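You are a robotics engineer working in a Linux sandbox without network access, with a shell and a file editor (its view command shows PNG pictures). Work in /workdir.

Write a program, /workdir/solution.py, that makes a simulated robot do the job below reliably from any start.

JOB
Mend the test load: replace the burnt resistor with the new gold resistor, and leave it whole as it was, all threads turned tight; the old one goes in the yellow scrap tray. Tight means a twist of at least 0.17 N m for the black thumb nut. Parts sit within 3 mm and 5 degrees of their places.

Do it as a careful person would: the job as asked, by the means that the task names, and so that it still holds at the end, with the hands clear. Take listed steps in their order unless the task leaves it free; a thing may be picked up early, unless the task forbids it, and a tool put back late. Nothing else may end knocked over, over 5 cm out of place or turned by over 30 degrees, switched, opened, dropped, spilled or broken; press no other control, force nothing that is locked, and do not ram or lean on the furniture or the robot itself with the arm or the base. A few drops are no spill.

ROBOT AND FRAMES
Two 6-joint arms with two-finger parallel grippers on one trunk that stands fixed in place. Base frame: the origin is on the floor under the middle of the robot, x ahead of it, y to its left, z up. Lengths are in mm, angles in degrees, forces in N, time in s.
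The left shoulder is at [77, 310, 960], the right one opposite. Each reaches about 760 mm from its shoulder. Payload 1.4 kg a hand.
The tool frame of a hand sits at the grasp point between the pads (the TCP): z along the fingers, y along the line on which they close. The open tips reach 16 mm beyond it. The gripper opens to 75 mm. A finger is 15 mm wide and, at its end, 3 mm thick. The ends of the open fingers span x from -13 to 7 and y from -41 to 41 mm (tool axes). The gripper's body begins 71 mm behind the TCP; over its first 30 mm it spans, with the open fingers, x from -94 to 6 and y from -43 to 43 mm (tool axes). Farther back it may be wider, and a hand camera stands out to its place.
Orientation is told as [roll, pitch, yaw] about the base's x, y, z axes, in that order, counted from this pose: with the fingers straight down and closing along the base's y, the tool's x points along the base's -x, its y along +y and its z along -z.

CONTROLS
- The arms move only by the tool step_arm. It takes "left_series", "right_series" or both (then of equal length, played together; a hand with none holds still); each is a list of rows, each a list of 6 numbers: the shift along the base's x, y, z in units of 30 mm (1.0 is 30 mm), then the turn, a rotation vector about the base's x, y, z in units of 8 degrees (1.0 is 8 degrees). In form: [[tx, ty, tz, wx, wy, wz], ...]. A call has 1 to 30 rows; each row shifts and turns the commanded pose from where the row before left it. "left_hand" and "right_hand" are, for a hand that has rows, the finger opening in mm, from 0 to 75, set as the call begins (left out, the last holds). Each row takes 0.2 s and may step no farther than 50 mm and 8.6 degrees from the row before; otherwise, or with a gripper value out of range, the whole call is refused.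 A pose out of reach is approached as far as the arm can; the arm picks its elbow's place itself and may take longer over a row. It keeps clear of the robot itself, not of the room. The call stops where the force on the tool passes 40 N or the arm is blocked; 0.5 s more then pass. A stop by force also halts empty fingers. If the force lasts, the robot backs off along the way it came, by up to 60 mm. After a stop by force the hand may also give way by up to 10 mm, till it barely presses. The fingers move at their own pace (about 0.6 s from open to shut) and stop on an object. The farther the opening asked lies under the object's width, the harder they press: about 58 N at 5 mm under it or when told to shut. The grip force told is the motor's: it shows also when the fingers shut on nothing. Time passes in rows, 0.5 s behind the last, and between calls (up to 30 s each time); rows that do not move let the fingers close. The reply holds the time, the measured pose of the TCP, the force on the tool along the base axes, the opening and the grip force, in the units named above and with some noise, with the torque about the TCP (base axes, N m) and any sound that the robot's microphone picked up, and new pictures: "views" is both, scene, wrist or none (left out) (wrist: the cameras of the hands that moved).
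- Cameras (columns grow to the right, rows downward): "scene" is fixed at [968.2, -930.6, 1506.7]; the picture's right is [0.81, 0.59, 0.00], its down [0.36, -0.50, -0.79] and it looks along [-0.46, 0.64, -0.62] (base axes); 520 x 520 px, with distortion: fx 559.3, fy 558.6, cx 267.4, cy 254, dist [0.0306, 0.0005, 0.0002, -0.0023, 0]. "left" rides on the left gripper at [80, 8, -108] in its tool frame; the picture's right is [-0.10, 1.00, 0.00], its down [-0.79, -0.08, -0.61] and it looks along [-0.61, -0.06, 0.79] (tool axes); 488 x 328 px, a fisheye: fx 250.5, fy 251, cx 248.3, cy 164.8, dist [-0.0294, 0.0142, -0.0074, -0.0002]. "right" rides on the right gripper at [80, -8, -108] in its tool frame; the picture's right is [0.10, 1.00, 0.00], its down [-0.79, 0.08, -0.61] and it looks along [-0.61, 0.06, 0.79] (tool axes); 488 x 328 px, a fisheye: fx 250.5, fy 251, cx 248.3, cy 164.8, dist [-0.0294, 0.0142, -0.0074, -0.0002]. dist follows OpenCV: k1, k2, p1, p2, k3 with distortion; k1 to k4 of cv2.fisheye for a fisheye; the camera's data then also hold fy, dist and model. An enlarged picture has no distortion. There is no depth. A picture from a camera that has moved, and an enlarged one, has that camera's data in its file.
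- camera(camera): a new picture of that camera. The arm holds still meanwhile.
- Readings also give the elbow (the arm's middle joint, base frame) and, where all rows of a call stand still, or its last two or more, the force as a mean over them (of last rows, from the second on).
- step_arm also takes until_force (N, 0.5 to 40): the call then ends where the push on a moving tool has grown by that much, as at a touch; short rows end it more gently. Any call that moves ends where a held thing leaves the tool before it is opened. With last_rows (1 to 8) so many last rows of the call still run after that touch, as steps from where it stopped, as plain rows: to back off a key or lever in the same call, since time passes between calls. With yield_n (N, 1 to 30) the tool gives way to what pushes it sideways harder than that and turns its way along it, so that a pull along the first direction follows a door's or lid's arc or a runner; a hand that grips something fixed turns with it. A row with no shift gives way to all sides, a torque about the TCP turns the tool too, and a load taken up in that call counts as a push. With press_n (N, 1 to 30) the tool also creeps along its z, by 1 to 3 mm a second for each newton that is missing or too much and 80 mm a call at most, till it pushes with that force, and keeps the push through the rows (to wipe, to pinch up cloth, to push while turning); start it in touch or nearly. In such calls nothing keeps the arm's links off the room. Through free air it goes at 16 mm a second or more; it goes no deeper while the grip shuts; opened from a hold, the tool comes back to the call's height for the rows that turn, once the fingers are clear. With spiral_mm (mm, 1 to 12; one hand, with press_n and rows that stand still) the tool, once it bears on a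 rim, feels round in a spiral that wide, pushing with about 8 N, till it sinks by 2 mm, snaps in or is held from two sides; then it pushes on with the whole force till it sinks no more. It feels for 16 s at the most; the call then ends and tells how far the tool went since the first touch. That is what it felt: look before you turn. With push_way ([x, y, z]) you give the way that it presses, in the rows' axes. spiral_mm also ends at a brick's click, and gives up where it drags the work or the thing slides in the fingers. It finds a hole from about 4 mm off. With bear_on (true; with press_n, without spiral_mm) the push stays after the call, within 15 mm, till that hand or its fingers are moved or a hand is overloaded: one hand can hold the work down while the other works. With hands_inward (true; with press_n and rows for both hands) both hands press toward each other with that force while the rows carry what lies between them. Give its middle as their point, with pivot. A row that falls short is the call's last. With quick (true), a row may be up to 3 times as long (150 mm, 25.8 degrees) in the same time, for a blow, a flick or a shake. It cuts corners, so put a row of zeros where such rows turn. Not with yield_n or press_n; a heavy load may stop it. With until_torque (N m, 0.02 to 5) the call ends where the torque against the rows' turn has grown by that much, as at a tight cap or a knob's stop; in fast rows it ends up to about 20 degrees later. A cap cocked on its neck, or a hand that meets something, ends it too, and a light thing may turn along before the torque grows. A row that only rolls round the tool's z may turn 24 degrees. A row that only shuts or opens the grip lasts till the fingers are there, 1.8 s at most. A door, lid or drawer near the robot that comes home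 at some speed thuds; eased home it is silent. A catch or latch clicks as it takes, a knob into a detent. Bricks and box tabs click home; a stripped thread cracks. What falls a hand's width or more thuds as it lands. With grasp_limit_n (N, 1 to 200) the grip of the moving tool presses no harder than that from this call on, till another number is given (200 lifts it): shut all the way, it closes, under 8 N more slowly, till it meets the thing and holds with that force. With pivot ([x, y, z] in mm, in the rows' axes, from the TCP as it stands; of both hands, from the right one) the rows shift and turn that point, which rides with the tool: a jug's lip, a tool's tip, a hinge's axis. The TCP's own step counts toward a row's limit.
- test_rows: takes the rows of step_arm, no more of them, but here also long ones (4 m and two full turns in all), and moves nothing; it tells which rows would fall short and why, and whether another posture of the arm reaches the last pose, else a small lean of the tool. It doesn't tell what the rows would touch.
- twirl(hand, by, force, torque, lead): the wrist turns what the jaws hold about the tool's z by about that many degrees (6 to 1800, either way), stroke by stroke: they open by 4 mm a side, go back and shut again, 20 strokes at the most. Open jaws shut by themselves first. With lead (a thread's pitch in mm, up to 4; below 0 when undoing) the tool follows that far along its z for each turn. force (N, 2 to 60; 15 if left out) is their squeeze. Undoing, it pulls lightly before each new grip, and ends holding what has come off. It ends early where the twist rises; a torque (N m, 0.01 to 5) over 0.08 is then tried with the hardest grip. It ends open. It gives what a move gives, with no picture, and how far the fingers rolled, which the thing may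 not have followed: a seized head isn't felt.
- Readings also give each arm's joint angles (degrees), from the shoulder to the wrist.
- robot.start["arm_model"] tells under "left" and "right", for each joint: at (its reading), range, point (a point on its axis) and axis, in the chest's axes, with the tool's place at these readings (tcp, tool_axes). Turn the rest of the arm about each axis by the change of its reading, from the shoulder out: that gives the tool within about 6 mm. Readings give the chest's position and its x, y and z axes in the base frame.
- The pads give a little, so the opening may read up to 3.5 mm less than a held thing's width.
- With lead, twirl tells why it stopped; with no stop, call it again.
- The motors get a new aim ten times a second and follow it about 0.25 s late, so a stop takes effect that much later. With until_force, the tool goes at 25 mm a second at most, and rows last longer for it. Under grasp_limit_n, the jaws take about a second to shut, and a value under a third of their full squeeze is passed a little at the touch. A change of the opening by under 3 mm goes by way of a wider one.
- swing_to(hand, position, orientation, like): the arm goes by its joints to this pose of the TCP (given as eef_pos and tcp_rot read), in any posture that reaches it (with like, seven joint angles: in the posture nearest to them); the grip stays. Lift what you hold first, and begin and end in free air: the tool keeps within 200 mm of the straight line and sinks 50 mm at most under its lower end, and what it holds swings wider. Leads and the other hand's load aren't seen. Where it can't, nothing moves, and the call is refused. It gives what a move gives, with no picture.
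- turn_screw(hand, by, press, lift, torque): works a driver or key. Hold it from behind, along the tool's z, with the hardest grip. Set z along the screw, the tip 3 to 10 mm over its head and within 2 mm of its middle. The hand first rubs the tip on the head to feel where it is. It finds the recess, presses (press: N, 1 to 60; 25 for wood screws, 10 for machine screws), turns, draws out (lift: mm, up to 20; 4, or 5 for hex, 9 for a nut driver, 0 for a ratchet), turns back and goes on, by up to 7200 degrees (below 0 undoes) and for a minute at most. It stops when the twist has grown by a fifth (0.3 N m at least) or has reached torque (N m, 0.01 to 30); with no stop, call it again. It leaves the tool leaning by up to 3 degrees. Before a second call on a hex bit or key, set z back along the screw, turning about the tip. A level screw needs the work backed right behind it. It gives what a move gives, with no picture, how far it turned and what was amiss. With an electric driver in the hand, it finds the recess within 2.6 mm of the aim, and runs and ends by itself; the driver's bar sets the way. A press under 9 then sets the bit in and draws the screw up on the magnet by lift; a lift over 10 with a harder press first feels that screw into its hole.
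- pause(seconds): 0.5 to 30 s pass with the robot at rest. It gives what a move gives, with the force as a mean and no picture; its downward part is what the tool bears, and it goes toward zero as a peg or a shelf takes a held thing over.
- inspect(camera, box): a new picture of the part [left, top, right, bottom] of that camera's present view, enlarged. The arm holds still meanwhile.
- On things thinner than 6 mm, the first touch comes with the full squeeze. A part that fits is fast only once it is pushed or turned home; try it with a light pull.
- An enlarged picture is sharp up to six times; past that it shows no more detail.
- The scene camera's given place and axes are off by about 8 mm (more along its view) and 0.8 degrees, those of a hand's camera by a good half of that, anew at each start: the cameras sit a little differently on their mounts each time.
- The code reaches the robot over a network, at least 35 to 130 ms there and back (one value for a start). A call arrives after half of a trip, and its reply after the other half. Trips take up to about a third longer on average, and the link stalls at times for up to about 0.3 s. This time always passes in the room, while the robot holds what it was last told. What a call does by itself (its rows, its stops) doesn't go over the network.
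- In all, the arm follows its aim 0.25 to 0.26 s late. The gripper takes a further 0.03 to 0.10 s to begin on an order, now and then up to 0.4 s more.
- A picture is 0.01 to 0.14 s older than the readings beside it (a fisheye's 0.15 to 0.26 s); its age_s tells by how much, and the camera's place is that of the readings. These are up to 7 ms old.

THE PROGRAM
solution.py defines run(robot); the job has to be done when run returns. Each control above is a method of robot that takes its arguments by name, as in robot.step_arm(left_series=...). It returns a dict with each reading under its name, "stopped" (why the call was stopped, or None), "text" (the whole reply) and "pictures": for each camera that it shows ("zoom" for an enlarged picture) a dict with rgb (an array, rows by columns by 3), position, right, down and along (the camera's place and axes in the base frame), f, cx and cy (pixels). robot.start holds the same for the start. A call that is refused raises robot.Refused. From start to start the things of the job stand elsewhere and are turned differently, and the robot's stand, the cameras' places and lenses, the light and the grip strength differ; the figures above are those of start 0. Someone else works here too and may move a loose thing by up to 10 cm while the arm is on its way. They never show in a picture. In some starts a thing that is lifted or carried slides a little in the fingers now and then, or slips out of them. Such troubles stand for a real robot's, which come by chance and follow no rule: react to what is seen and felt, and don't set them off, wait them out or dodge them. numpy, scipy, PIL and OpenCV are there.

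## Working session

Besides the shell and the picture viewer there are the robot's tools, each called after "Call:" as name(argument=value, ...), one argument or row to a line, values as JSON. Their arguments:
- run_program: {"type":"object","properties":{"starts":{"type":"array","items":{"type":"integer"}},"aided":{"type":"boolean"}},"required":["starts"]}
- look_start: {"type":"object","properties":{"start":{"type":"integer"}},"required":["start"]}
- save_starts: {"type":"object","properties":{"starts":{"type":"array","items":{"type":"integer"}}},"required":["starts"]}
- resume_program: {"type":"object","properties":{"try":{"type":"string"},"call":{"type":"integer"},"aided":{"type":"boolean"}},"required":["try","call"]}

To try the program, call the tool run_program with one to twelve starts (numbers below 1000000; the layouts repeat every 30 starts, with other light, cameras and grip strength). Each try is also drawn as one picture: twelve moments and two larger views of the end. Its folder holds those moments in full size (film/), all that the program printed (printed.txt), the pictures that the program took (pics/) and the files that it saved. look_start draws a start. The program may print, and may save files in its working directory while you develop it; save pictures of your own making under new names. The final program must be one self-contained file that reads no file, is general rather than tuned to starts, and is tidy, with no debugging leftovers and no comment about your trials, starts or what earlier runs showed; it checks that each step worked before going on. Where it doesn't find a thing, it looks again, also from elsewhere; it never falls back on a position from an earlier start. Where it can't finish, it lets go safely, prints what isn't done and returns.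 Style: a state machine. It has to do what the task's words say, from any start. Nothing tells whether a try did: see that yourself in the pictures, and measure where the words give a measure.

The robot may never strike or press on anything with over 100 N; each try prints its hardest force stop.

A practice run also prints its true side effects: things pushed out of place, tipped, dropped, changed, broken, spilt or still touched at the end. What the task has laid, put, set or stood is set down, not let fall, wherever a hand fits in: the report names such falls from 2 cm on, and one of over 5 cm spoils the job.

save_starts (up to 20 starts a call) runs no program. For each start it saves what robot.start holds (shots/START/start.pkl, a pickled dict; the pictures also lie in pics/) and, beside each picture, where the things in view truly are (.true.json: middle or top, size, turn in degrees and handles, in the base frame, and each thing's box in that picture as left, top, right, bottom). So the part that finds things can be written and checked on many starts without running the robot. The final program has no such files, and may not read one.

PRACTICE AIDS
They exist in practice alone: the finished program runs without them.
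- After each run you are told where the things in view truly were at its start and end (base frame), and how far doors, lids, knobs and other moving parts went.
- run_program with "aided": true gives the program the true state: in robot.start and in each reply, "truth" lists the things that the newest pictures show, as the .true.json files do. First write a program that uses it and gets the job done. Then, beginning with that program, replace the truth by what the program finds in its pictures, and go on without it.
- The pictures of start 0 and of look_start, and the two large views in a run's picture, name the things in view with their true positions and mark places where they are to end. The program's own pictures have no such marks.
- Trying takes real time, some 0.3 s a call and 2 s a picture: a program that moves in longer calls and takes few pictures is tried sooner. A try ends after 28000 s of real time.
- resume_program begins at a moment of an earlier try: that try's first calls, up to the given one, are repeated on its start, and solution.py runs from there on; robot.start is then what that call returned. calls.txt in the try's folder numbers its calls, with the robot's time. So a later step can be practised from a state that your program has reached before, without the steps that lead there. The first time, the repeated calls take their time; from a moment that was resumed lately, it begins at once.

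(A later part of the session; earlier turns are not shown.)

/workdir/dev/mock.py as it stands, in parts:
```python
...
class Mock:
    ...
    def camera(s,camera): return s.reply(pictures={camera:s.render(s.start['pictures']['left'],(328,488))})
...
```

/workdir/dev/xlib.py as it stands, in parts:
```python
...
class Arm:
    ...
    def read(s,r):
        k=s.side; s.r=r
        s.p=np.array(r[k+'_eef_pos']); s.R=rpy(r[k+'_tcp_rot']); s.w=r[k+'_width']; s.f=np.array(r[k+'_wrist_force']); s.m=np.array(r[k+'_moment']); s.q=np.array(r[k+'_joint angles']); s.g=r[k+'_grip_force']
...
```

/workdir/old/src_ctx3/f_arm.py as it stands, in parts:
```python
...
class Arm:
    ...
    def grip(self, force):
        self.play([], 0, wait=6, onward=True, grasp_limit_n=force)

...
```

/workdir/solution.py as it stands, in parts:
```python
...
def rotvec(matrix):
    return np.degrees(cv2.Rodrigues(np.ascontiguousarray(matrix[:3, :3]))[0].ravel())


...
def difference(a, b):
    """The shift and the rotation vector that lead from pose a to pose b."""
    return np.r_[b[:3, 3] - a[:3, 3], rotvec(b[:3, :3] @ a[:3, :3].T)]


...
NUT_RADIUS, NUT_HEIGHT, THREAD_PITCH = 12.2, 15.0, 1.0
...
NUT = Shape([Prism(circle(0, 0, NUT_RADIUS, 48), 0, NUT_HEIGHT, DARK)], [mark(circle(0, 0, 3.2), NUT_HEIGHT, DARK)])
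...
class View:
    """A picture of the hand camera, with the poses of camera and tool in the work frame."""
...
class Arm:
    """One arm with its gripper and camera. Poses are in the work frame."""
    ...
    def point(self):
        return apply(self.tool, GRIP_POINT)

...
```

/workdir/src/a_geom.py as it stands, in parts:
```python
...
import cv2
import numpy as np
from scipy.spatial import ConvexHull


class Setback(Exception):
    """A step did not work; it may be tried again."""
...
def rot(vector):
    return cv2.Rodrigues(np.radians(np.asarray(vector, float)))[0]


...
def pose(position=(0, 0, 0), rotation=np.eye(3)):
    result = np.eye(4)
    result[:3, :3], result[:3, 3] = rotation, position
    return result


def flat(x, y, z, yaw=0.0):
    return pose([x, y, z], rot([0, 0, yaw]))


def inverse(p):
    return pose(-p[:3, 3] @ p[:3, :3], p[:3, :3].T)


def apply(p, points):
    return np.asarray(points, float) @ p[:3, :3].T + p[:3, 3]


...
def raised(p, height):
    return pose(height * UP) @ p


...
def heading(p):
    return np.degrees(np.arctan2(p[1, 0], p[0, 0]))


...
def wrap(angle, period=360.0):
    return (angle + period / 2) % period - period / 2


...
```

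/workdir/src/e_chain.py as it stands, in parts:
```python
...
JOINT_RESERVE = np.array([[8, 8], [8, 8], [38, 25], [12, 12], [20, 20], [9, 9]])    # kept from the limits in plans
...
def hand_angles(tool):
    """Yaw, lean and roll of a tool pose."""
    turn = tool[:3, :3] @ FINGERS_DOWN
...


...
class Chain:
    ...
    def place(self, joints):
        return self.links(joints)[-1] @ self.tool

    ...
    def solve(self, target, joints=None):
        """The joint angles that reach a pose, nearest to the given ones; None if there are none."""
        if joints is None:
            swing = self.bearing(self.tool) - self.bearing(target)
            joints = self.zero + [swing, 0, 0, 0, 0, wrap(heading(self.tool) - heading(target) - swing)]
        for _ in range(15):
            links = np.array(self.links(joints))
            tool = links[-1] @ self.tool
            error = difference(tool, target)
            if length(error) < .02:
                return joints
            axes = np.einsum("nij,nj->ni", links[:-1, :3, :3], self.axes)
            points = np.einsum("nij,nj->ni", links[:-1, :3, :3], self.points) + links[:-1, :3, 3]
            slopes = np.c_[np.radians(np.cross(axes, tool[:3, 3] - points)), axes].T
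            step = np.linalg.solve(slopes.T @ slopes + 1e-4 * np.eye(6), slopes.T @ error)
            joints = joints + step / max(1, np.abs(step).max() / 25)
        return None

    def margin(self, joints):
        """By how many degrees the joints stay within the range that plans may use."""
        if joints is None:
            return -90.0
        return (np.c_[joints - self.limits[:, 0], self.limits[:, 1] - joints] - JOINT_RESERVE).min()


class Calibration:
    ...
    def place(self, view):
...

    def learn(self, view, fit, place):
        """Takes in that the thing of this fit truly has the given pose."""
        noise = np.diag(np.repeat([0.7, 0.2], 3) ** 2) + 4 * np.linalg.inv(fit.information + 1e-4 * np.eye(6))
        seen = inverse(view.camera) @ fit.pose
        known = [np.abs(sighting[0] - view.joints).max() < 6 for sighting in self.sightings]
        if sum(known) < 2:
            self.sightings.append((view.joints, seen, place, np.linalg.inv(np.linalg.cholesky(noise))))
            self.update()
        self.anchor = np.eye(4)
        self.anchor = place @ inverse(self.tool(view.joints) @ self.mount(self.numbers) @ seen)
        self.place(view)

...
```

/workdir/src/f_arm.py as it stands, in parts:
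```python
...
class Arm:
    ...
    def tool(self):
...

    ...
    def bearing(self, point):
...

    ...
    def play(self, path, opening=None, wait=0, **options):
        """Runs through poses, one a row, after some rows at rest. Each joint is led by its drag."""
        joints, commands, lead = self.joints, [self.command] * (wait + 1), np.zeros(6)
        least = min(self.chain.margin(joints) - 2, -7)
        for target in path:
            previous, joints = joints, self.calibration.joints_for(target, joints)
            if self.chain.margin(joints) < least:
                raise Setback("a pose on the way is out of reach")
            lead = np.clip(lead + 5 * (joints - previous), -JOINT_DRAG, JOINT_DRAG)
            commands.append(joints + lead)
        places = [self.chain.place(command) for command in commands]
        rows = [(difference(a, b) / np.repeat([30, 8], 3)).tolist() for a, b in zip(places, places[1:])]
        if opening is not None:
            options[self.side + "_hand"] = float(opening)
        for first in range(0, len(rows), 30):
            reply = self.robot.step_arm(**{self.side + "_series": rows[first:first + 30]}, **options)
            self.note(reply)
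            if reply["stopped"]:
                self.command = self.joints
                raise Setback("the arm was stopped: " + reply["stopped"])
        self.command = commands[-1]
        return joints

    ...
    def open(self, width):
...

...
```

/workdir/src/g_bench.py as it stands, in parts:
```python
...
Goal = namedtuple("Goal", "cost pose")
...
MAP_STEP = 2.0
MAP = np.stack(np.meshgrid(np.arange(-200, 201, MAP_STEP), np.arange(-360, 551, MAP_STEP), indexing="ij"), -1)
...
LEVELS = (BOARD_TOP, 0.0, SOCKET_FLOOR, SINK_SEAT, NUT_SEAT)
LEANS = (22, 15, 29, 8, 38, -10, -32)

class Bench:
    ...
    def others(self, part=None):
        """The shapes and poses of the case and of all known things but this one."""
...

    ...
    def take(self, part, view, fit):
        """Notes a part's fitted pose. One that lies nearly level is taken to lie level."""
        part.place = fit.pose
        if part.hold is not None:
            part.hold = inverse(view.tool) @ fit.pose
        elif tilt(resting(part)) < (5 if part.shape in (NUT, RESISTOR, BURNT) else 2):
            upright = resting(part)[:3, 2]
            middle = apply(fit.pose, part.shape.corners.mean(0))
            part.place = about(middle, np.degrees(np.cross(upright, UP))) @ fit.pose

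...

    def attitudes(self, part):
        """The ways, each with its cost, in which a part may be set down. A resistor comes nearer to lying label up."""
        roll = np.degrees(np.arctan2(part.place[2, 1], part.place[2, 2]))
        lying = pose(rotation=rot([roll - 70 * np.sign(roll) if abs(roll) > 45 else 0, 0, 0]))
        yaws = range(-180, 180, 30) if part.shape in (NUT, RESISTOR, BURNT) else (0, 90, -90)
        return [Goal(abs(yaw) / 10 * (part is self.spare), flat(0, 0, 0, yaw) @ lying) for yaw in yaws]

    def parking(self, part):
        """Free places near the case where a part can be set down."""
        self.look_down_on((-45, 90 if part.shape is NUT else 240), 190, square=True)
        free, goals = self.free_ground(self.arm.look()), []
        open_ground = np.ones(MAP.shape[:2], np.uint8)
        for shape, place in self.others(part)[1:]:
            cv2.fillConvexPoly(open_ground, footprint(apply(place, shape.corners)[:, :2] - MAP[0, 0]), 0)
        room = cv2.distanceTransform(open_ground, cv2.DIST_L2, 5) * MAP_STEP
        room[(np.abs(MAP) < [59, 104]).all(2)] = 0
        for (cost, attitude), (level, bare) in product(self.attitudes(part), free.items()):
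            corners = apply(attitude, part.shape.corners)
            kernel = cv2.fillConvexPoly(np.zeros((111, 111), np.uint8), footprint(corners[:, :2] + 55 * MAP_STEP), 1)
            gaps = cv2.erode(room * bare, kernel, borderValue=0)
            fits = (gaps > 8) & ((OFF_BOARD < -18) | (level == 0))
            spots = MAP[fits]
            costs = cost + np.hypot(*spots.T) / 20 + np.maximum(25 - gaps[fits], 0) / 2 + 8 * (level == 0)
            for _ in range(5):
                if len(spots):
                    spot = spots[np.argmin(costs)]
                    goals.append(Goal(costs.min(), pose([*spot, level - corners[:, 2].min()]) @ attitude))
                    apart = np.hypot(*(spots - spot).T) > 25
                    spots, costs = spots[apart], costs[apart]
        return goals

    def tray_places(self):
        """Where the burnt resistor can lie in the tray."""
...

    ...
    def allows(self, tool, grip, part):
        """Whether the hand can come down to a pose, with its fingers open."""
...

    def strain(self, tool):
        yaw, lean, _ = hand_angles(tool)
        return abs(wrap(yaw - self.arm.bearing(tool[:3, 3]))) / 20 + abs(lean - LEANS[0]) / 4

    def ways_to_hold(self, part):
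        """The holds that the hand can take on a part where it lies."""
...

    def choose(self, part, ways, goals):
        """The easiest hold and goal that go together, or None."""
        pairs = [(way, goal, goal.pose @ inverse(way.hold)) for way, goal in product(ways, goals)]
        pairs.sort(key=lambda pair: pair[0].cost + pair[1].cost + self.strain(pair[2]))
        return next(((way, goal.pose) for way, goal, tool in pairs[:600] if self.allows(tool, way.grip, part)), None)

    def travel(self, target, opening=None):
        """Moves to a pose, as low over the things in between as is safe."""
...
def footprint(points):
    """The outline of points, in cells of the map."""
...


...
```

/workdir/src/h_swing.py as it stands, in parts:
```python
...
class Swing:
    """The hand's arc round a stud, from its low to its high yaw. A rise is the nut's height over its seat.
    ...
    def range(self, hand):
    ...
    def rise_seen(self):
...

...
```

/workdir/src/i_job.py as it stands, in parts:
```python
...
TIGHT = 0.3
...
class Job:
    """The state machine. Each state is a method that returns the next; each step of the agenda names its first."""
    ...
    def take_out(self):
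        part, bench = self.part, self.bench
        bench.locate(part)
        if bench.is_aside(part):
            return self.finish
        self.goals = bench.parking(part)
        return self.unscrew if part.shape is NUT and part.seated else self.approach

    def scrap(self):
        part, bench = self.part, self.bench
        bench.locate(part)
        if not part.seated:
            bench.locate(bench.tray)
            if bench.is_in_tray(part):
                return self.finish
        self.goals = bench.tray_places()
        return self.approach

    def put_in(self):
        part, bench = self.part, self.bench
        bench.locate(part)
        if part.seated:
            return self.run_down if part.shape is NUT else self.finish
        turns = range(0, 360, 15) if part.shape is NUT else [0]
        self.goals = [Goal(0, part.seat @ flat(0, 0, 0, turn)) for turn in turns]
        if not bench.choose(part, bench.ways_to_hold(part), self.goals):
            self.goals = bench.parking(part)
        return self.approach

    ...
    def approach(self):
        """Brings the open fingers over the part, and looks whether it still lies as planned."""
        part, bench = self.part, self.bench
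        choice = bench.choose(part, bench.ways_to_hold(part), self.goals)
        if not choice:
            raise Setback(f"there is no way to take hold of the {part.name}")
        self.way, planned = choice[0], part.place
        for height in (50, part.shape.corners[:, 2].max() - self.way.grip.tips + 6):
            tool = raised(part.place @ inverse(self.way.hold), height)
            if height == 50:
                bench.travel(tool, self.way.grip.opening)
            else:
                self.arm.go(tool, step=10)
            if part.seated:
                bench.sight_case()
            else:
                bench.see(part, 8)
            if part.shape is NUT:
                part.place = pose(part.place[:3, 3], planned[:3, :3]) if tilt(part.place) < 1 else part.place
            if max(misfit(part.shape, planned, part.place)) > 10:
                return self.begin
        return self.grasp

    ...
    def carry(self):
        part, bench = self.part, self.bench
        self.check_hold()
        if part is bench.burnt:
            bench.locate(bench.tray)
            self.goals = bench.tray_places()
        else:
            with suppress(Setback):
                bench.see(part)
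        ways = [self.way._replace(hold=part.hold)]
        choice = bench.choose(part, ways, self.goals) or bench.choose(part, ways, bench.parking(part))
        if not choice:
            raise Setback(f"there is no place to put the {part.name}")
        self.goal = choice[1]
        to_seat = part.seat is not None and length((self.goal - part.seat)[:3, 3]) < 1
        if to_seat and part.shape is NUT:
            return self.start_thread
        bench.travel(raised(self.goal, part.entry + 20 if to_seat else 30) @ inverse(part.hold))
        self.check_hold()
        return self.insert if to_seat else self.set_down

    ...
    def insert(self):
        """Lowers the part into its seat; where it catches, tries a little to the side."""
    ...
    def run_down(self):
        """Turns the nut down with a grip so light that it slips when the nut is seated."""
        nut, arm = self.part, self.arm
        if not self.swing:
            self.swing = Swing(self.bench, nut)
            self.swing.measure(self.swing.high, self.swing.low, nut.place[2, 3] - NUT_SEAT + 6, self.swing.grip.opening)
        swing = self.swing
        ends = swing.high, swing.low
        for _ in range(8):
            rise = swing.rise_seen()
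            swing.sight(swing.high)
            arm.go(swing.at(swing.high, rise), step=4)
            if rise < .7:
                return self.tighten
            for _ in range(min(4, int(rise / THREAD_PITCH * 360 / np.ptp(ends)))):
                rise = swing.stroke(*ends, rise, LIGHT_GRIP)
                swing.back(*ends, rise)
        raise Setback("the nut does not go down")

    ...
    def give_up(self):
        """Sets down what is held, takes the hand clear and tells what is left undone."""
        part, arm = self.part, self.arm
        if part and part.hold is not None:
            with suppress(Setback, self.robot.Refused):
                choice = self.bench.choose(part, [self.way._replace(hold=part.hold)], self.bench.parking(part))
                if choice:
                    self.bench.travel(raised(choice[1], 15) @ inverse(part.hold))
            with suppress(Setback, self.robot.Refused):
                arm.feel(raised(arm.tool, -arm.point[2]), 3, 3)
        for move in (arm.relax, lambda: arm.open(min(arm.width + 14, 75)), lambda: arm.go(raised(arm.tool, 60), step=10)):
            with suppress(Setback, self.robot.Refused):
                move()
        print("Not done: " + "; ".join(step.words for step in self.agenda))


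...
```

```bash
cd /workdir && python - <<'E'
p='src/a_geom.py'; s=open(p).read()
s=s.replace('''def inverse(p):
    return pose(-p[:3, 3] @ p[:3, :3], p[:3, :3].T)


''','').replace("import numpy as np\n","import numpy as np\nfrom numpy.linalg import inv as inverse\n")
open(p,'w').write(s)
p='src/e_chain.py'; s=open(p).read()
old=s[s.index("            swing = self.bearing(self.tool)"):s.index("        for _ in range(15):")]
s=s.replace(old,'''            swing = self.bearing(target) - self.bearing(self.tool)
            turns = np.array([swing, 0, 0, 0, 0, heading(target) - heading(self.tool) - swing])
            joints = wrap(self.zero + turns * np.sign(self.axes[:, 2]))
''')
s=s.replace('''    def margin(self, joints):
        """By how many degrees the joints stay within the range that plans may use."""''','''    def margin(self, joints, reserve=JOINT_RESERVE):
        """By how many degrees the joints stay within their range, less a reserve."""''').replace("joints] - JOINT_RESERVE).min()","joints] - reserve).min()").replace("np.linalg.inv(","inverse(")
open(p,'w').write(s)
p='src/f_arm.py'; s=open(p).read()
s=s.replace("        least = min(self.chain.margin(joints) - 2, -7)\n","").replace("if self.chain.margin(joints) < least:","if self.chain.margin(joints, 0) < -2:")
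open(p,'w').write(s)

p='src/g_bench.py'; s=open(p).read()
s=s.replace("LEANS = (22, 15, 29, 8, 38, -10, -32)","LEANS = (22, 15, 29, 8, 36, -24, -34)")
old=s[s.index("    def attitudes("):s.index("    def parking(")]
new='''    def attitudes(self, part):
        """The ways, each with its cost, in which a part may be set down.

        The new resistor is to come nearer to the way it goes in. If it lies on a side, it is rolled so far that
        it tips over when let go, or else laid where the hand can roll it.
        """
        if part is not self.spare:
            return [Goal(0, flat(0, 0, 0, yaw)) for yaw in (range(0, 360, 30) if part.shape is NUT else (0, 90, -90))]
        roll = np.degrees(np.arctan2(part.place[2, 1], part.place[2, 2]))
        if abs(roll) < 45:
            return [Goal(abs(yaw) / 10 + 20 * (abs(yaw) > 60), flat(0, 0, 0, yaw)) for yaw in range(-180, 180, 20)]
        lying = 90 * round(roll / 90)
        return [Goal(cost + abs(yaw) / 30, flat(0, 0, 0, yaw) @ pose(rotation=rot([lying - by * np.sign(roll), 0, 0])))
                for cost, by, yaws in ((0, 70, range(-180, 180, 20)), (8, 60, range(-180, 180, 20)), (60, 0, (0, 180)))
                for yaw in yaws]

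'''
s=s.replace(old,new)
old=s[s.index("        for shape, place in self.others(part)[1:]:"):s.index("        for (cost, attitude), (level, bare)")]
new='''        for other in self.parts:
            if other is not part and other.place is not None and not other.seated:
                cv2.fillConvexPoly(open_ground, footprint(apply(other.place, other.shape.corners)[:, :2] - MAP[0, 0]), 0)
        elbow_room = 22 * (part is self.spare)
        room = cv2.distanceTransform(open_ground, cv2.DIST_L2, 5) * MAP_STEP - elbow_room
        room[(np.abs(MAP) < np.add([60, 106], elbow_room)).all(2)] = 0
'''
s=s.replace(old,new)
s=s.replace('''        return abs(wrap(yaw - self.arm.bearing(tool[:3, 3]))) / 20 + abs(lean - LEANS[0]) / 4
''','''        return (wrap(yaw - self.arm.bearing(tool[:3, 3])) / 40) ** 2 + abs(lean - LEANS[0]) / 4 + 15 * (lean < 0)
''')
open(p,'w').write(s)

p='src/i_job.py'; s=open(p).read()
s=s.replace('''        return self.unscrew if part.shape is NUT and part.seated else self.approach
''','''        return self.unscrew if part.shape is NUT and part.seated else self.plan_hold
''')
s=s.replace('''        self.goals = bench.tray_places()
        return self.approach
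''','''        self.goals = bench.tray_places()
        return self.plan_hold
''')
old=s[s.index("        if not bench.choose(part, bench.ways_to_hold(part), self.goals):"):s.index("        for height in (50,")]
new='''        ways = [way for way in bench.ways_to_hold(part)
                if way.grip.width == part.grips[0].width and hand_angles(inverse(way.hold))[1] > 0]
        self.way, _ = bench.choose(part, ways, self.goals)
        if self.way:
            return self.approach
        self.goals = bench.parking(part)
        return self.plan_hold

    # ---- picking and placing

    def plan_hold(self):
        self.way, _ = self.bench.choose(self.part, self.bench.ways_to_hold(self.part), self.goals)
        if not self.way:
            raise Setback(f"there is no way to take hold of the {self.part.name}")
        return self.approach

    def approach(self):
        """Brings the open fingers over the part, and looks whether it still lies as planned."""
        part, bench = self.part, self.bench
        planned = part.place
'''
s=s.replace(old,new)
old=s[s.index("        choice = bench.choose(part, ways, self.goals) or"):s.index("        to_seat = part.seat")]
new='''        _, self.goal = bench.choose(part, ways, self.goals)
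        if self.goal is None:
            _, self.goal = bench.choose(part, ways, bench.parking(part))
        if self.goal is None:
            raise Setback(f"there is no place to put the {part.name}")
'''
s=s.replace(old,new)
s=s.replace('''                choice = self.bench.choose(part, [self.way._replace(hold=part.hold)], self.bench.parking(part))
                if choice:
                    self.bench.travel(raised(choice[1], 15) @ inverse(part.hold))''','''                _, goal = self.bench.choose(part, [self.way._replace(hold=part.hold)], self.bench.parking(part))
                if goal is not None:
                    self.bench.travel(raised(goal, 15) @ inverse(part.hold))''')
open(p,'w').write(s)
p='src/g_bench.py'; s=open(p).read()
s=s.replace('''"""The easiest hold and goal that go together, or None."""''','''"""The easiest way to hold and the goal pose that go together; None for both if there are none."""''')
s=s.replace("for way, goal, tool in pairs[:600] if self.allows(tool, way.grip, part)), None)","for way, goal, tool in pairs[:2000] if self.allows(tool, way.grip, part)),\n                    (None, None))")
open(p,'w').write(s)
E
(timeout 570 python dev/mock.py 0 1 2 3 4 5 6 7 8 9 > tmp/m1.txt 2>&1 & timeout 570 python dev/mock.py 10 13 14 16 18 23 24 25 28 29 > tmp/m2.txt 2>&1; wait); cat tmp/m1.txt tmp/m2.txt | cut -c1-400 | uniq | grep -v "is mended"
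```

```text
0 calls 732 pics 167 t 913 cpu 33 set() (np.float64(2.3), 'case', 286) spare [ 0.   0.1 16. ] 0 nuts [np.float64(-0.03), np.float64(-0.04)]
    left >[-72   0]-30/[10 20] right>[-72  50]-30/[-23  36] cover>[ -4 340]0/[ 0 22] heat >[-24 150]90/[ 0 22] burnt>[ -18 -175]-45/[-45  36] new r>[0 0]0/[ 0 29] heat >[0 0]0/[-90  22] cover>[0 0]0/[ 0 22] left >[ 0 72]-60/[-30  22] swing140 right>[  0 -72]-75/[-45  29] swing80
Could not put the burnt resistor in the scrap tray: there is no way to take hold of the burnt resistor
Not done: put the burnt resistor in the scrap tray; fit the new resistor; fit the heat sink; fit the cover; fit the left thumb nut; fit the right thumb nut; take the hand clear
1 calls 299 pics 68 t 424 cpu 24 set() (np.float64(3.3), 'cover', 36) spare [ 82.2 187.    5.4] 57 nuts [np.float64(6.0), np.float64(6.0)]
    left >[-72   0]-30/[12 20] right>[-72  50]0/[ 0 36] cover>[ -2 340]0/[ 0 22] heat >[  0 472]90/[ 0 22]
2 calls 722 pics 165 t 926 cpu 33 set() (np.float64(2.5), 'case', 365) spare [ 0.1  0.2 16.1] 0 nuts [np.float64(-0.03), np.float64(-0.04)]
    left >[-72   0]-60/[-3 20] right>[-72  50]-30/[-17  28] cover>[ -2 340]0/[ 0 22] heat >[  0 472]90/[ 0 22] burnt>[   0 -175]-60/[-60  36] new r>[ 30 146]-20/[70 22] new r>[0 0]0/[ 0 22] heat >[0 0]0/[-90  22] cover>[0 0]0/[ 0 22] left >[ 0 72]-90/[-30  22] swing180 right>[  0 -72]-75/[-45  22] swing100
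3 calls 694 pics 158 t 898 cpu 33 set() (np.float64(2.2), 'case', 256) spare [ 0.2  0.3 16. ] 0 nuts [np.float64(-0.03), np.float64(-0.04)]
    left >[-72   0]-60/[10 20] right>[-72  76]-60/[-18  20] cover>[  0 340]0/[ 0 22] heat >[  0 472]90/[ 0 22] burnt>[   0 -175]-45/[-45  22] new r>[  0 136]0/[-90  22] new r>[0 0]0/[ 0 22] heat >[0 0]0/[-90  22] cover>[0 0]0/[ 0 22] left >[ 0 72]-75/[-15  22] swing180 right>[  0 -72]-105/[-45  22] swing160
4 calls 708 pics 163 t 899 cpu 30 set() (np.float64(2.3), 'case', 271) spare [-0.1  0.1 16. ] 0 nuts [np.float64(-0.03), np.float64(-0.04)]
    left >[-72 -40]-90/[-20  24] right>[-72  92]-30/[ 4 24] cover>[-12 164]90/[90 22] heat >[  0 270]90/[ 0 22] burnt>[   0 -160]-15/[-15  22] new r>[  0 360]40/[-50  22] new r>[0 0]0/[ 0 22] heat >[0 0]0/[-90  22] cover>[0 0]0/[ 0 22] left >[ 0 72]-105/[-15  22] swing160 right>[  0 -72]-60/[-30  22] swing120
Could not fit the right thumb nut: the nut does not go down
5 calls 765 pics 178 t 950 cpu 32 set() (np.float64(2.3), 'case', 343) spare [ 0.1  0.1 16.1] 0 nuts [np.float64(-0.03), np.float64(-0.04)]
    left >[-72 -42]-60/[-6 20] right>[-72  60]-30/[-1 32] cover>[ -4 152]-90/[-90  22] heat >[  0 270]90/[ 0 22] burnt>[   0 -175]-45/[-45  36] new r>[0 0]0/[ 0 22] heat >[0 0]0/[-90  22] cover>[0 0]0/[ 0 22] left >[ 0 72]-75/[-15  22] swing140 right>[  0 -72]-60/[-30  22] swing120
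6 calls 662 pics 152 t 856 cpu 30 set() (np.float64(2.4), 'case', 258) spare [ 0.  -0.2 16. ] 0 nuts [np.float64(-0.03), np.float64(-0.03)]
    left >[-72   0]-90/[-11  20] right>[-72  50]-60/[-9 24] cover>[  0 340]0/[ 0 22] heat >[-24 132]90/[ 0 22] burnt>[   0 -175]-45/[-45  22] new r>[0 0]0/[ 0 22] heat >[0 0]0/[-90  22] cover>[0 0]0/[ 0 22] left >[ 0 72]-105/[-15  22] swing180 right>[  0 -72]-90/[-30  22] swing160
7 calls 696 pics 159 t 885 cpu 30 set() (np.float64(2.2), 'case', 338) spare [ 0.1  0.1 16. ] 0 nuts [np.float64(-0.04), np.float64(-0.03)]
    left >[-72   0]-60/[-3 20] right>[-72  50]-30/[-17  24] cover>[ -2 340]0/[ 0 22] heat >[ -6 180]90/[ 0 22] burnt>[  46 -155]-51/[-51  36] new r>[0 0]0/[ 0 22] heat >[0 0]0/[-90  22] cover>[0 0]0/[ 0 22] left >[ 0 72]-90/[-30  22] swing180 right>[  0 -72]-75/[-45  22] swing100
Not done: fit the new resistor; fit the heat sink; fit the cover; fit the left thumb nut; fit the right thumb nut; take the hand clear
8 calls 1147 pics 238 t 1269 cpu 181 set() (np.float64(2.3), 'case', 251) spare [ 26.2 381.8   8.9] 0 nuts [np.float64(6.0), np.float64(6.0)]
    left >[-72   0]-90/[-13  20] right>[-72  50]-60/[-2 20] cover>[-14 152]90/[90 22] heat >[-18 272]90/[ 0 22] burnt>[   0 -175]-45/[-45  22] new r>[ 26 338]0/[ 0 22] new r>[-48 338]0/[ 0 22] new r>[ 36 338]0/[ 0 22] new r>[-38 338]0/[ 0 22] new r>[ 48 338]0/[ 0 22] new r>[-26 338]0/[ 0 22] new r>[ 26 382]0/[ 0 22] new r>[ 26 338]0/[ 0 22] new r>[-48 338]0/[ 0 22] new r>[ 36 338]0/[ 0 22] new r>[
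9 calls 691 pics 170 t 881 cpu 22 set() (np.float64(2.4), 'case', 351) spare [-0.1 -0.1 16.1] 0 nuts [np.float64(-0.03), np.float64(-0.1)]
    left >[-72   0]-30/[10 20] right>[-72  50]-30/[-23  36] cover>[-54 340]0/[ 0 22] heat >[-24 132]90/[ 0 22] burnt>[ -18 -175]-45/[-45  36] new r>[0 0]0/[ 0 22] heat >[0 0]0/[-90  22] cover>[0 0]0/[ 0 22] left >[ 0 72]-60/[-30  22] swing140 right>[  0 -72]-75/[-45  29] swing80
10 calls 679 pics 151 t 874 cpu 31 set() (np.float64(2.4), 'case', 251) spare [ 0.1  0.4 16. ] 0 nuts [np.float64(-0.03), np.float64(-0.03)]
    left >[-72  26]-60/[ 7 20] right>[-72 -24]-60/[-12  20] cover>[ 14 344]0/[ 0 22] heat >[-24 132]90/[ 0 22] burnt>[   0 -175]-45/[-45  22] new r>[0 0]0/[ 0 15] heat >[0 0]0/[-90  22] cover>[0 0]0/[ 0 22] left >[ 0 72]-90/[-30  22] swing180 right>[  0 -72]-105/[-45  22] swing180
13 calls 674 pics 160 t 861 cpu 31 set() (np.float64(2.0), 'tray', 291) spare [ 0.2  0.1 16. ] 0 nuts [np.float64(-0.03), np.float64(-0.04)]
    left >[-72   0]-60/[-4 20] right>[-72  50]-30/[-9 28] cover>[  0 340]0/[ 0 22] heat >[-24 132]90/[ 0 22] burnt>[  15 -157]-37/[-37  29] new r>[0 0]0/[ 0 22] heat >[0 0]0/[-90  22] cover>[0 0]0/[ 0 22] left >[ 0 72]-90/[-30  22] swing160 right>[  0 -72]-75/[-45  22] swing100
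14 calls 680 pics 151 t 878 cpu 31 set() (np.float64(2.3), 'case', 251) spare [-0.1  0.1 16.1] 0 nuts [np.float64(-0.03), np.float64(-0.04)]
    left >[-72 -26]-60/[ 7 20] right>[-72  68]-60/[-12  20] cover>[-14 152]-90/[-90  22] heat >[-18 272]90/[ 0 22] burnt>[   0 -175]-45/[-45  22] new r>[0 0]0/[0 8] heat >[0 0]0/[-90  22] cover>[0 0]0/[ 0 22] left >[ 0 72]-90/[-30  22] swing180 right>[  0 -72]-105/[-45  22] swing180
Could not fit the new resistor: there is no way to take hold of the new resistor
Not done: fit the new resistor; fit the heat sink; fit the cover; fit the left thumb nut; fit the right thumb nut; take the hand clear
16 calls 341 pics 87 t 467 cpu 24 set() (np.float64(2.3), 'case', 283) spare [ 92.1 -31.    5.2] 38 nuts [np.float64(6.0), np.float64(6.0)]
    left >[-72   0]-60/[10 20] right>[-72  50]-30/[ 4 24] cover>[ -4 152]90/[90 22] heat >[  0 270]90/[ 0 22] burnt>[   0 -160]-15/[-15  22]
Could not fit the new resistor: the new resistor does not show where it should be
Not done: fit the new resistor; fit the heat sink; fit the cover; fit the left thumb nut; fit the right thumb nut; take the hand clear
18 calls 358 pics 93 t 481 cpu 43 set() (np.float64(2.4), 'case', 276) spare [ 10.9 250.8   9. ] -128 nuts [np.float64(6.05), np.float64(6.05)]
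    left >[-72   0]-60/[-6 20] right>[-72  50]-30/[-1 32] cover>[ -4 152]-90/[-90  22] heat >[  0 328]90/[ 0 22] burnt>[   0 -175]-45/[-45  36]
23 calls 677 pics 165 t 891 cpu 33 set() (np.float64(2.4), 'case', 269) spare [-0.2  0.1 16. ] 0 nuts [np.float64(-0.04), np.float64(-0.03)]
    left >[-72   0]-60/[-3 20] right>[-72  50]-30/[-17  28] cover>[ -2 340]0/[ 0 22] heat >[  0 176]90/[ 0 22] burnt>[   0 -175]-60/[-60  36] new r>[-52 484]0/[90 22] new r>[0 0]0/[ 0 22] heat >[0 0]0/[-90  22] cover>[0 0]0/[ 0 22] left >[ 0 72]-90/[-30  22] swing180 right>[  0 -72]-75/[-45  22] swing100
24 calls 733 pics 167 t 919 cpu 31 set() (np.float64(2.5), 'case', 346) spare [-0.   0.1 16.1] 0 nuts [np.float64(-0.04), np.float64(-0.03)]
    left >[-72   0]-30/[10 20] right>[-72  50]-30/[-23  36] cover>[-12 152]-90/[-90  22] heat >[  0 350]90/[ 0 22] burnt>[ -18 -175]-45/[-45  36] new r>[0 0]0/[ 0 22] heat >[0 0]0/[-90  22] cover>[0 0]0/[ 0 22] left >[ 0 72]-60/[-30  22] swing140 right>[  0 -72]-75/[-45  29] swing80
Could not fit the right thumb nut: the nut does not go down
25 calls 752 pics 187 t 954 cpu 35 set() (np.float64(2.3), 'case', 278) spare [-0.1 -0.1 16. ] 0 nuts [np.float64(-0.03), np.float64(-0.1)]
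    left >[-72   0]-60/[-6 20] right>[-72  50]-30/[-1 32] cover>[ -4 152]-90/[-90  22] heat >[  0 270]90/[ 0 22] burnt>[   0 -175]-45/[-45  36] new r>[-26 344]0/[90 22] new r>[0 0]0/[ 0 22] heat >[0 0]0/[-90  22] cover>[0 0]0/[ 0 22] left >[ 0 72]-75/[-15  22] swing140 right>[  0 -72]-60/[-30  22] swing120
28 calls 675 pics 160 t 864 cpu 27 set() (np.float64(2.2), 'case', 273) spare [-0.1 -0.2 16. ] 0 nuts [np.float64(-0.03), np.float64(-0.04)]
    left >[-72   0]-60/[-4 20] right>[-72  50]-30/[-9 28] cover>[  0 340]0/[ 0 22] heat >[-24 132]90/[ 0 22] burnt>[   0 -175]-45/[-45  36] new r>[0 0]0/[ 0 22] heat >[0 0]0/[-90  22] cover>[0 0]0/[ 0 22] left >[ 0 72]-90/[-30  22] swing160 right>[  0 -72]-75/[-45  22] swing100
29 calls 664 pics 157 t 881 cpu 28 set() (np.float64(2.4), 'case', 252) spare [-0.  0. 16.] 0 nuts [np.float64(-0.03), np.float64(-0.04)]
    left >[-72   0]-90/[-15  20] right>[-72  50]-60/[-7 20] cover>[-14 302]90/[90 22] heat >[-24 186]90/[ 0 22] burnt>[   0 -175]-45/[-45  22] new r>[-52 420]-40/[140  22] new r>[0 0]0/[ 0 22] heat >[0 0]0/[-90  22] cover>[0 0]0/[ 0 22] left >[ 0 72]-105/[-15  22] swing180 right>[  0 -72]-90/[-30  22] swing180
```

```bash
cd /workdir && python - <<'E'
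p='src/i_job.py'; s=open(p).read()
s=s.replace("for _ in range(min(4, int(rise / THREAD_PITCH * 360 / np.ptp(ends)))):","for _ in range(np.clip(int(rise / THREAD_PITCH * 360 / np.ptp(ends)), 1, 5)):")
s=s.replace("        for _ in range(8):\n            rise = swing.rise_seen()","        for _ in range(12):\n            rise = swing.rise_seen()")
open(p,'w').write(s)
E
cat > dev/dbg.py <<'E'


# ---- dev-only logging
import pickle as _pk, time as _tm, os as _os, sys as _sys, glob as _glob, json as _json
DBG={'views':[],'calls':[],'fits':[]}
_G=globals()
class _Spy:
    def __init__(s,r): s._r=r; s.n=0
    def __getattr__(s,k):
        a=getattr(s._r,k)
        if not callable(a) or k=='Refused': return a
        def f(**kw):
            r=a(**kw); s.n+=1
            if 'truth' in r: DBG['truth']=r['truth']
            DBG['n']=s.n; DBG['clock']=r.get('clock',DBG.get('clock'))
            DBG['calls'].append((k,kw,{a:b for a,b in r.items() if a not in('pictures','text')}))
            if r.get('stopped'): say('STOP',r['stopped'][:250])
            if r.get('heard'): say('SOUND',r['heard'])
            return r
        return f
_log=open('log.txt','w')
def say(*a):
    np.set_printoptions(precision=2,suppress=True,linewidth=200)
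    _print(f"[{DBG.get('n',0)} {DBG.get('clock',0)}]",*[round(float(x),2) if isinstance(x,(float,np.floating)) else x for x in a],file=_log,flush=True)
_print=print
def print(*a): _print(*a); say('PRINT',*a)
_view=Arm.view
def _v(self,picture):
    v=_view(self,picture); v.n=DBG.get('n',0)
    DBG['views'].append(dict(n=v.n,joints=v.joints,width=self.width,camera=v.camera,tool=v.tool,truth=DBG.get('truth')))
    return v
Arm.view=_v
def _name(shape):
    if len(shape.solids)>8: return 'case%d'%len(shape.solids)
    return next((n for n,s in _G.items() if s is shape and n.isupper()),'tips')
_fit=View.fit
def _f(self,shape,guess,spread,others=(),*a,**k):
    r=_fit(self,shape,guess,spread,others,*a,**k); name=_name(shape)
    DBG['fits'].append((getattr(self,'n',0),name,guess,r.pose,r.support,r.count,self.camera.copy(),spread,[(_name(s),p) for s,p in others],a,k))
    say('  fit',name,r.pose[:3,3],rotvec(r.pose),'d',difference(guess,r.pose)[:3],'sup',r.support,r.count)
    return r
View.fit=_f
_play=Arm.play
def _p(self,path,opening=None,wait=0,**k):
    r=_play(self,path,opening,wait,**k); who=_sys._getframe(1).f_code.co_name
    if who in('go','feel','relax','stroke','back'): who=_sys._getframe(2).f_code.co_name+'.'+who
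    say('  ',who,'at',self.point.round(1),hand_angles(self.tool).round(),'err',difference(path[-1],self.tool).round(1) if path else '','F',self.force,'M',self.moment,'w',self.width,self.squeeze)
    return r
Arm.play=_p
_tw=Swing.twist
def _t(self):
    r=_tw(self); say('   twist %.3f'%r); return r
Swing.twist=_t
def _consts(): return {n:o for n,o in _G.items() if isinstance(o,(type,Shape)) and not n.startswith('_') or n.startswith('is_')}
class _P(_pk.Pickler):
    def persistent_id(s,o):
        if isinstance(o,_Spy): return 'robot'
        if isinstance(o,np.ndarray) and o.shape==(328,488,4): return 'image'
        return s.ids.get(id(o))
class _U(_pk.Unpickler):
    def persistent_load(s,k): return s.robot if k=='robot' else np.zeros((328,488,4),np.float32) if k=='image' else _G[k]
STATES=[n for n,f in vars(Job).items() if callable(f) and n not in('__init__','run','align','check_hold') and f.__code__.co_argcount==1]
def _wrap(n):
    f=getattr(Job,n)
    def g(self):
        say('STATE',n,'|',self.agenda[0].words,'tries',self.tries)
        _os.makedirs('ckpt',exist_ok=True)
        with open('ckpt/%04d_%s.pkl'%(DBG.get('n',0),n),'wb') as o:
            p=_P(o); p.ids={id(v):k for k,v in _consts().items()}; p.dump(self)
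        if n=='finish': _pk.dump(DBG,open('dbg.pkl','wb')); say('TRUTH',[(t['name'][:9],t['centre'],t.get('yaw'),t.get('tilt')) for t in DBG.get('truth') or [] if 'centre' in t and any(w in t['name'] for w in('nut','resistor','sink','cover','case','kit board','tray'))])
        if _os.path.exists('/workdir/tmp/ABORT') or _os.path.exists('ABORT'): raise RuntimeError('aborted')
        return f(self)
    g.__name__=n; setattr(Job,n,g)
START=int(_os.getcwd().split('start')[-1].split('_')[0]) if 'start' in _os.getcwd() else -1
if _os.path.exists('/workdir/dev/extra.py'): exec(open('/workdir/dev/extra.py').read())
for _n in STATES: _wrap(_n)
def run(robot):
    spy=_Spy(robot)
    try:
        if robot.start.get('clock',0)>0:
            path=open('/workdir/dev/resume.txt').read().strip(); u=_U(open(path,'rb')); u.robot=spy; job=u.load()
            n,state=_os.path.basename(path)[:-4].split('_',1); spy.n=DBG['n']=int(n)
            first=[getattr(job,state)]; begin=job.begin
            job.begin=lambda: (delattr(job,'begin'),first[0])[1]
            job.run()
        else: Job(spy).run()
    except Exception:
        import traceback; t=traceback.format_exc(); say(t); print('CRASH',t[-300:])
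    finally: _pk.dump(DBG,open('dbg.pkl','wb'))
E
cat > dev/extra.py <<'E'
if START==10: TIGHT=2.0
E
cat > dev/mk.sh <<'E'
#!/bin/sh
cd /workdir; cat src/[a-z]_*.py dev/dbg.py > solution.py; python -c "import ast;ast.parse(open('solution.py').read())"
E
dev/mk.sh; mkdir -p tmp/x_start2 && cd tmp/x_start2 && cat > t.py <<'E'
import sys,types; sys.path.insert(0,'/workdir/dev')
import mock,lib
m=types.ModuleType('sol'); exec(compile(open('/workdir/solution.py').read(),'sol','exec'),m.__dict__)
for k,v in vars(m).items():
    if isinstance(v,m.Shape) or k in('Part','resting'): setattr(mock,k,v)
m._fit=mock.oracle
M=lib.M=mock.Mock(2); m.run(M)
E
time python t.py; tail -5 log.txt | cut -c1-200; du -sh ckpt; ls ckpt | wc -l
```

```text
0Traceback (most recent call last):
  File "/workdir/tmp/x_start2/t.py", line 7, in <module>
    M=lib.M=mock.Mock(2); m.run(M)
            ~~~~~~~~~^^^
  File "/workdir/dev/mock.py", line 11, in __init__
    s.start=pickle.load(open(f'/workdir/shots/{n}/start.pkl','rb')); T=tab.truth(n); s.verbose=verbose
                                                                       ~~~~~~~~~^^^
  File "/workdir/tab.py", line 6, in truth
    for t in json.load(open(f'shots/{s}/pics/000_{c}.true.json'))['things']:
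                       ~~~~^^^^^^^^^^^^^^^^^^^^^^^^^^^^^^^^^^^^^
FileNotFoundError: [Errno 2] No such file or directory: 'shots/2/pics/000_scene.true.json'

real	0m0.566s
user	0m0.605s
sys	0m0.057s
du: cannot access 'ckpt': No such file or directory
ls: cannot access 'ckpt': No such file or directory
```

```bash
cd /workdir && ls && ls src dev runs && wc -l src/* dev/*
```

```text
dev
old
pics
runs
shots
solution.py
src
start0
tab.py
tmp
dev:
an10.py
an11.py
an12.py
an13.py
an14.py
an15.py
an16.py
an17.py
an18.py
an19.py
an2.py
an6.py
an7.py
an8.py
an9.py
dbg.py
e1.py
e2.py
e3.py
e4.py
e5.py
e6.py
extra.py
lib.py
mk.sh
mock.py
mont.py
pf.py
s1.py
sh.py
vlib.py
xlib.py

runs:
003_start1
004_start0
005_start2
006_start2
007_start2
008_start2
009_start1
009_start10
009_start13
009_start5
010_start14
010_start28
010_start4
011_start14
011_start28
011_start4

src:
a_geom.py
b_shapes.py
c_parts.py
d_view.py
e_chain.py
f_arm.py
g_bench.py
h_swing.py
i_job.py
    87 src/a_geom.py
   128 src/b_shapes.py
    52 src/c_parts.py
   163 src/d_view.py
   146 src/e_chain.py
   140 src/f_arm.py
   381 src/g_bench.py
    79 src/h_swing.py
   426 src/i_job.py
    39 dev/an10.py
    14 dev/an11.py
    33 dev/an12.py
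    17 dev/an13.py
    53 dev/an14.py
     6 dev/an15.py
    27 dev/an16.py
    19 dev/an17.py
    29 dev/an18.py
    12 dev/an19.py
    19 dev/an2.py
    36 dev/an6.py
    41 dev/an7.py
    54 dev/an8.py
    35 dev/an9.py
    89 dev/dbg.py
    19 dev/e1.py
    26 dev/e2.py
    29 dev/e3.py
    17 dev/e4.py
    28 dev/e5.py
    24 dev/e6.py
     1 dev/extra.py
    32 dev/lib.py
     2 dev/mk.sh
   148 dev/mock.py
    15 dev/mont.py
    35 dev/pf.py
   122 dev/s1.py
     6 dev/sh.py
    90 dev/vlib.py
    35 dev/xlib.py
  2754 total
```

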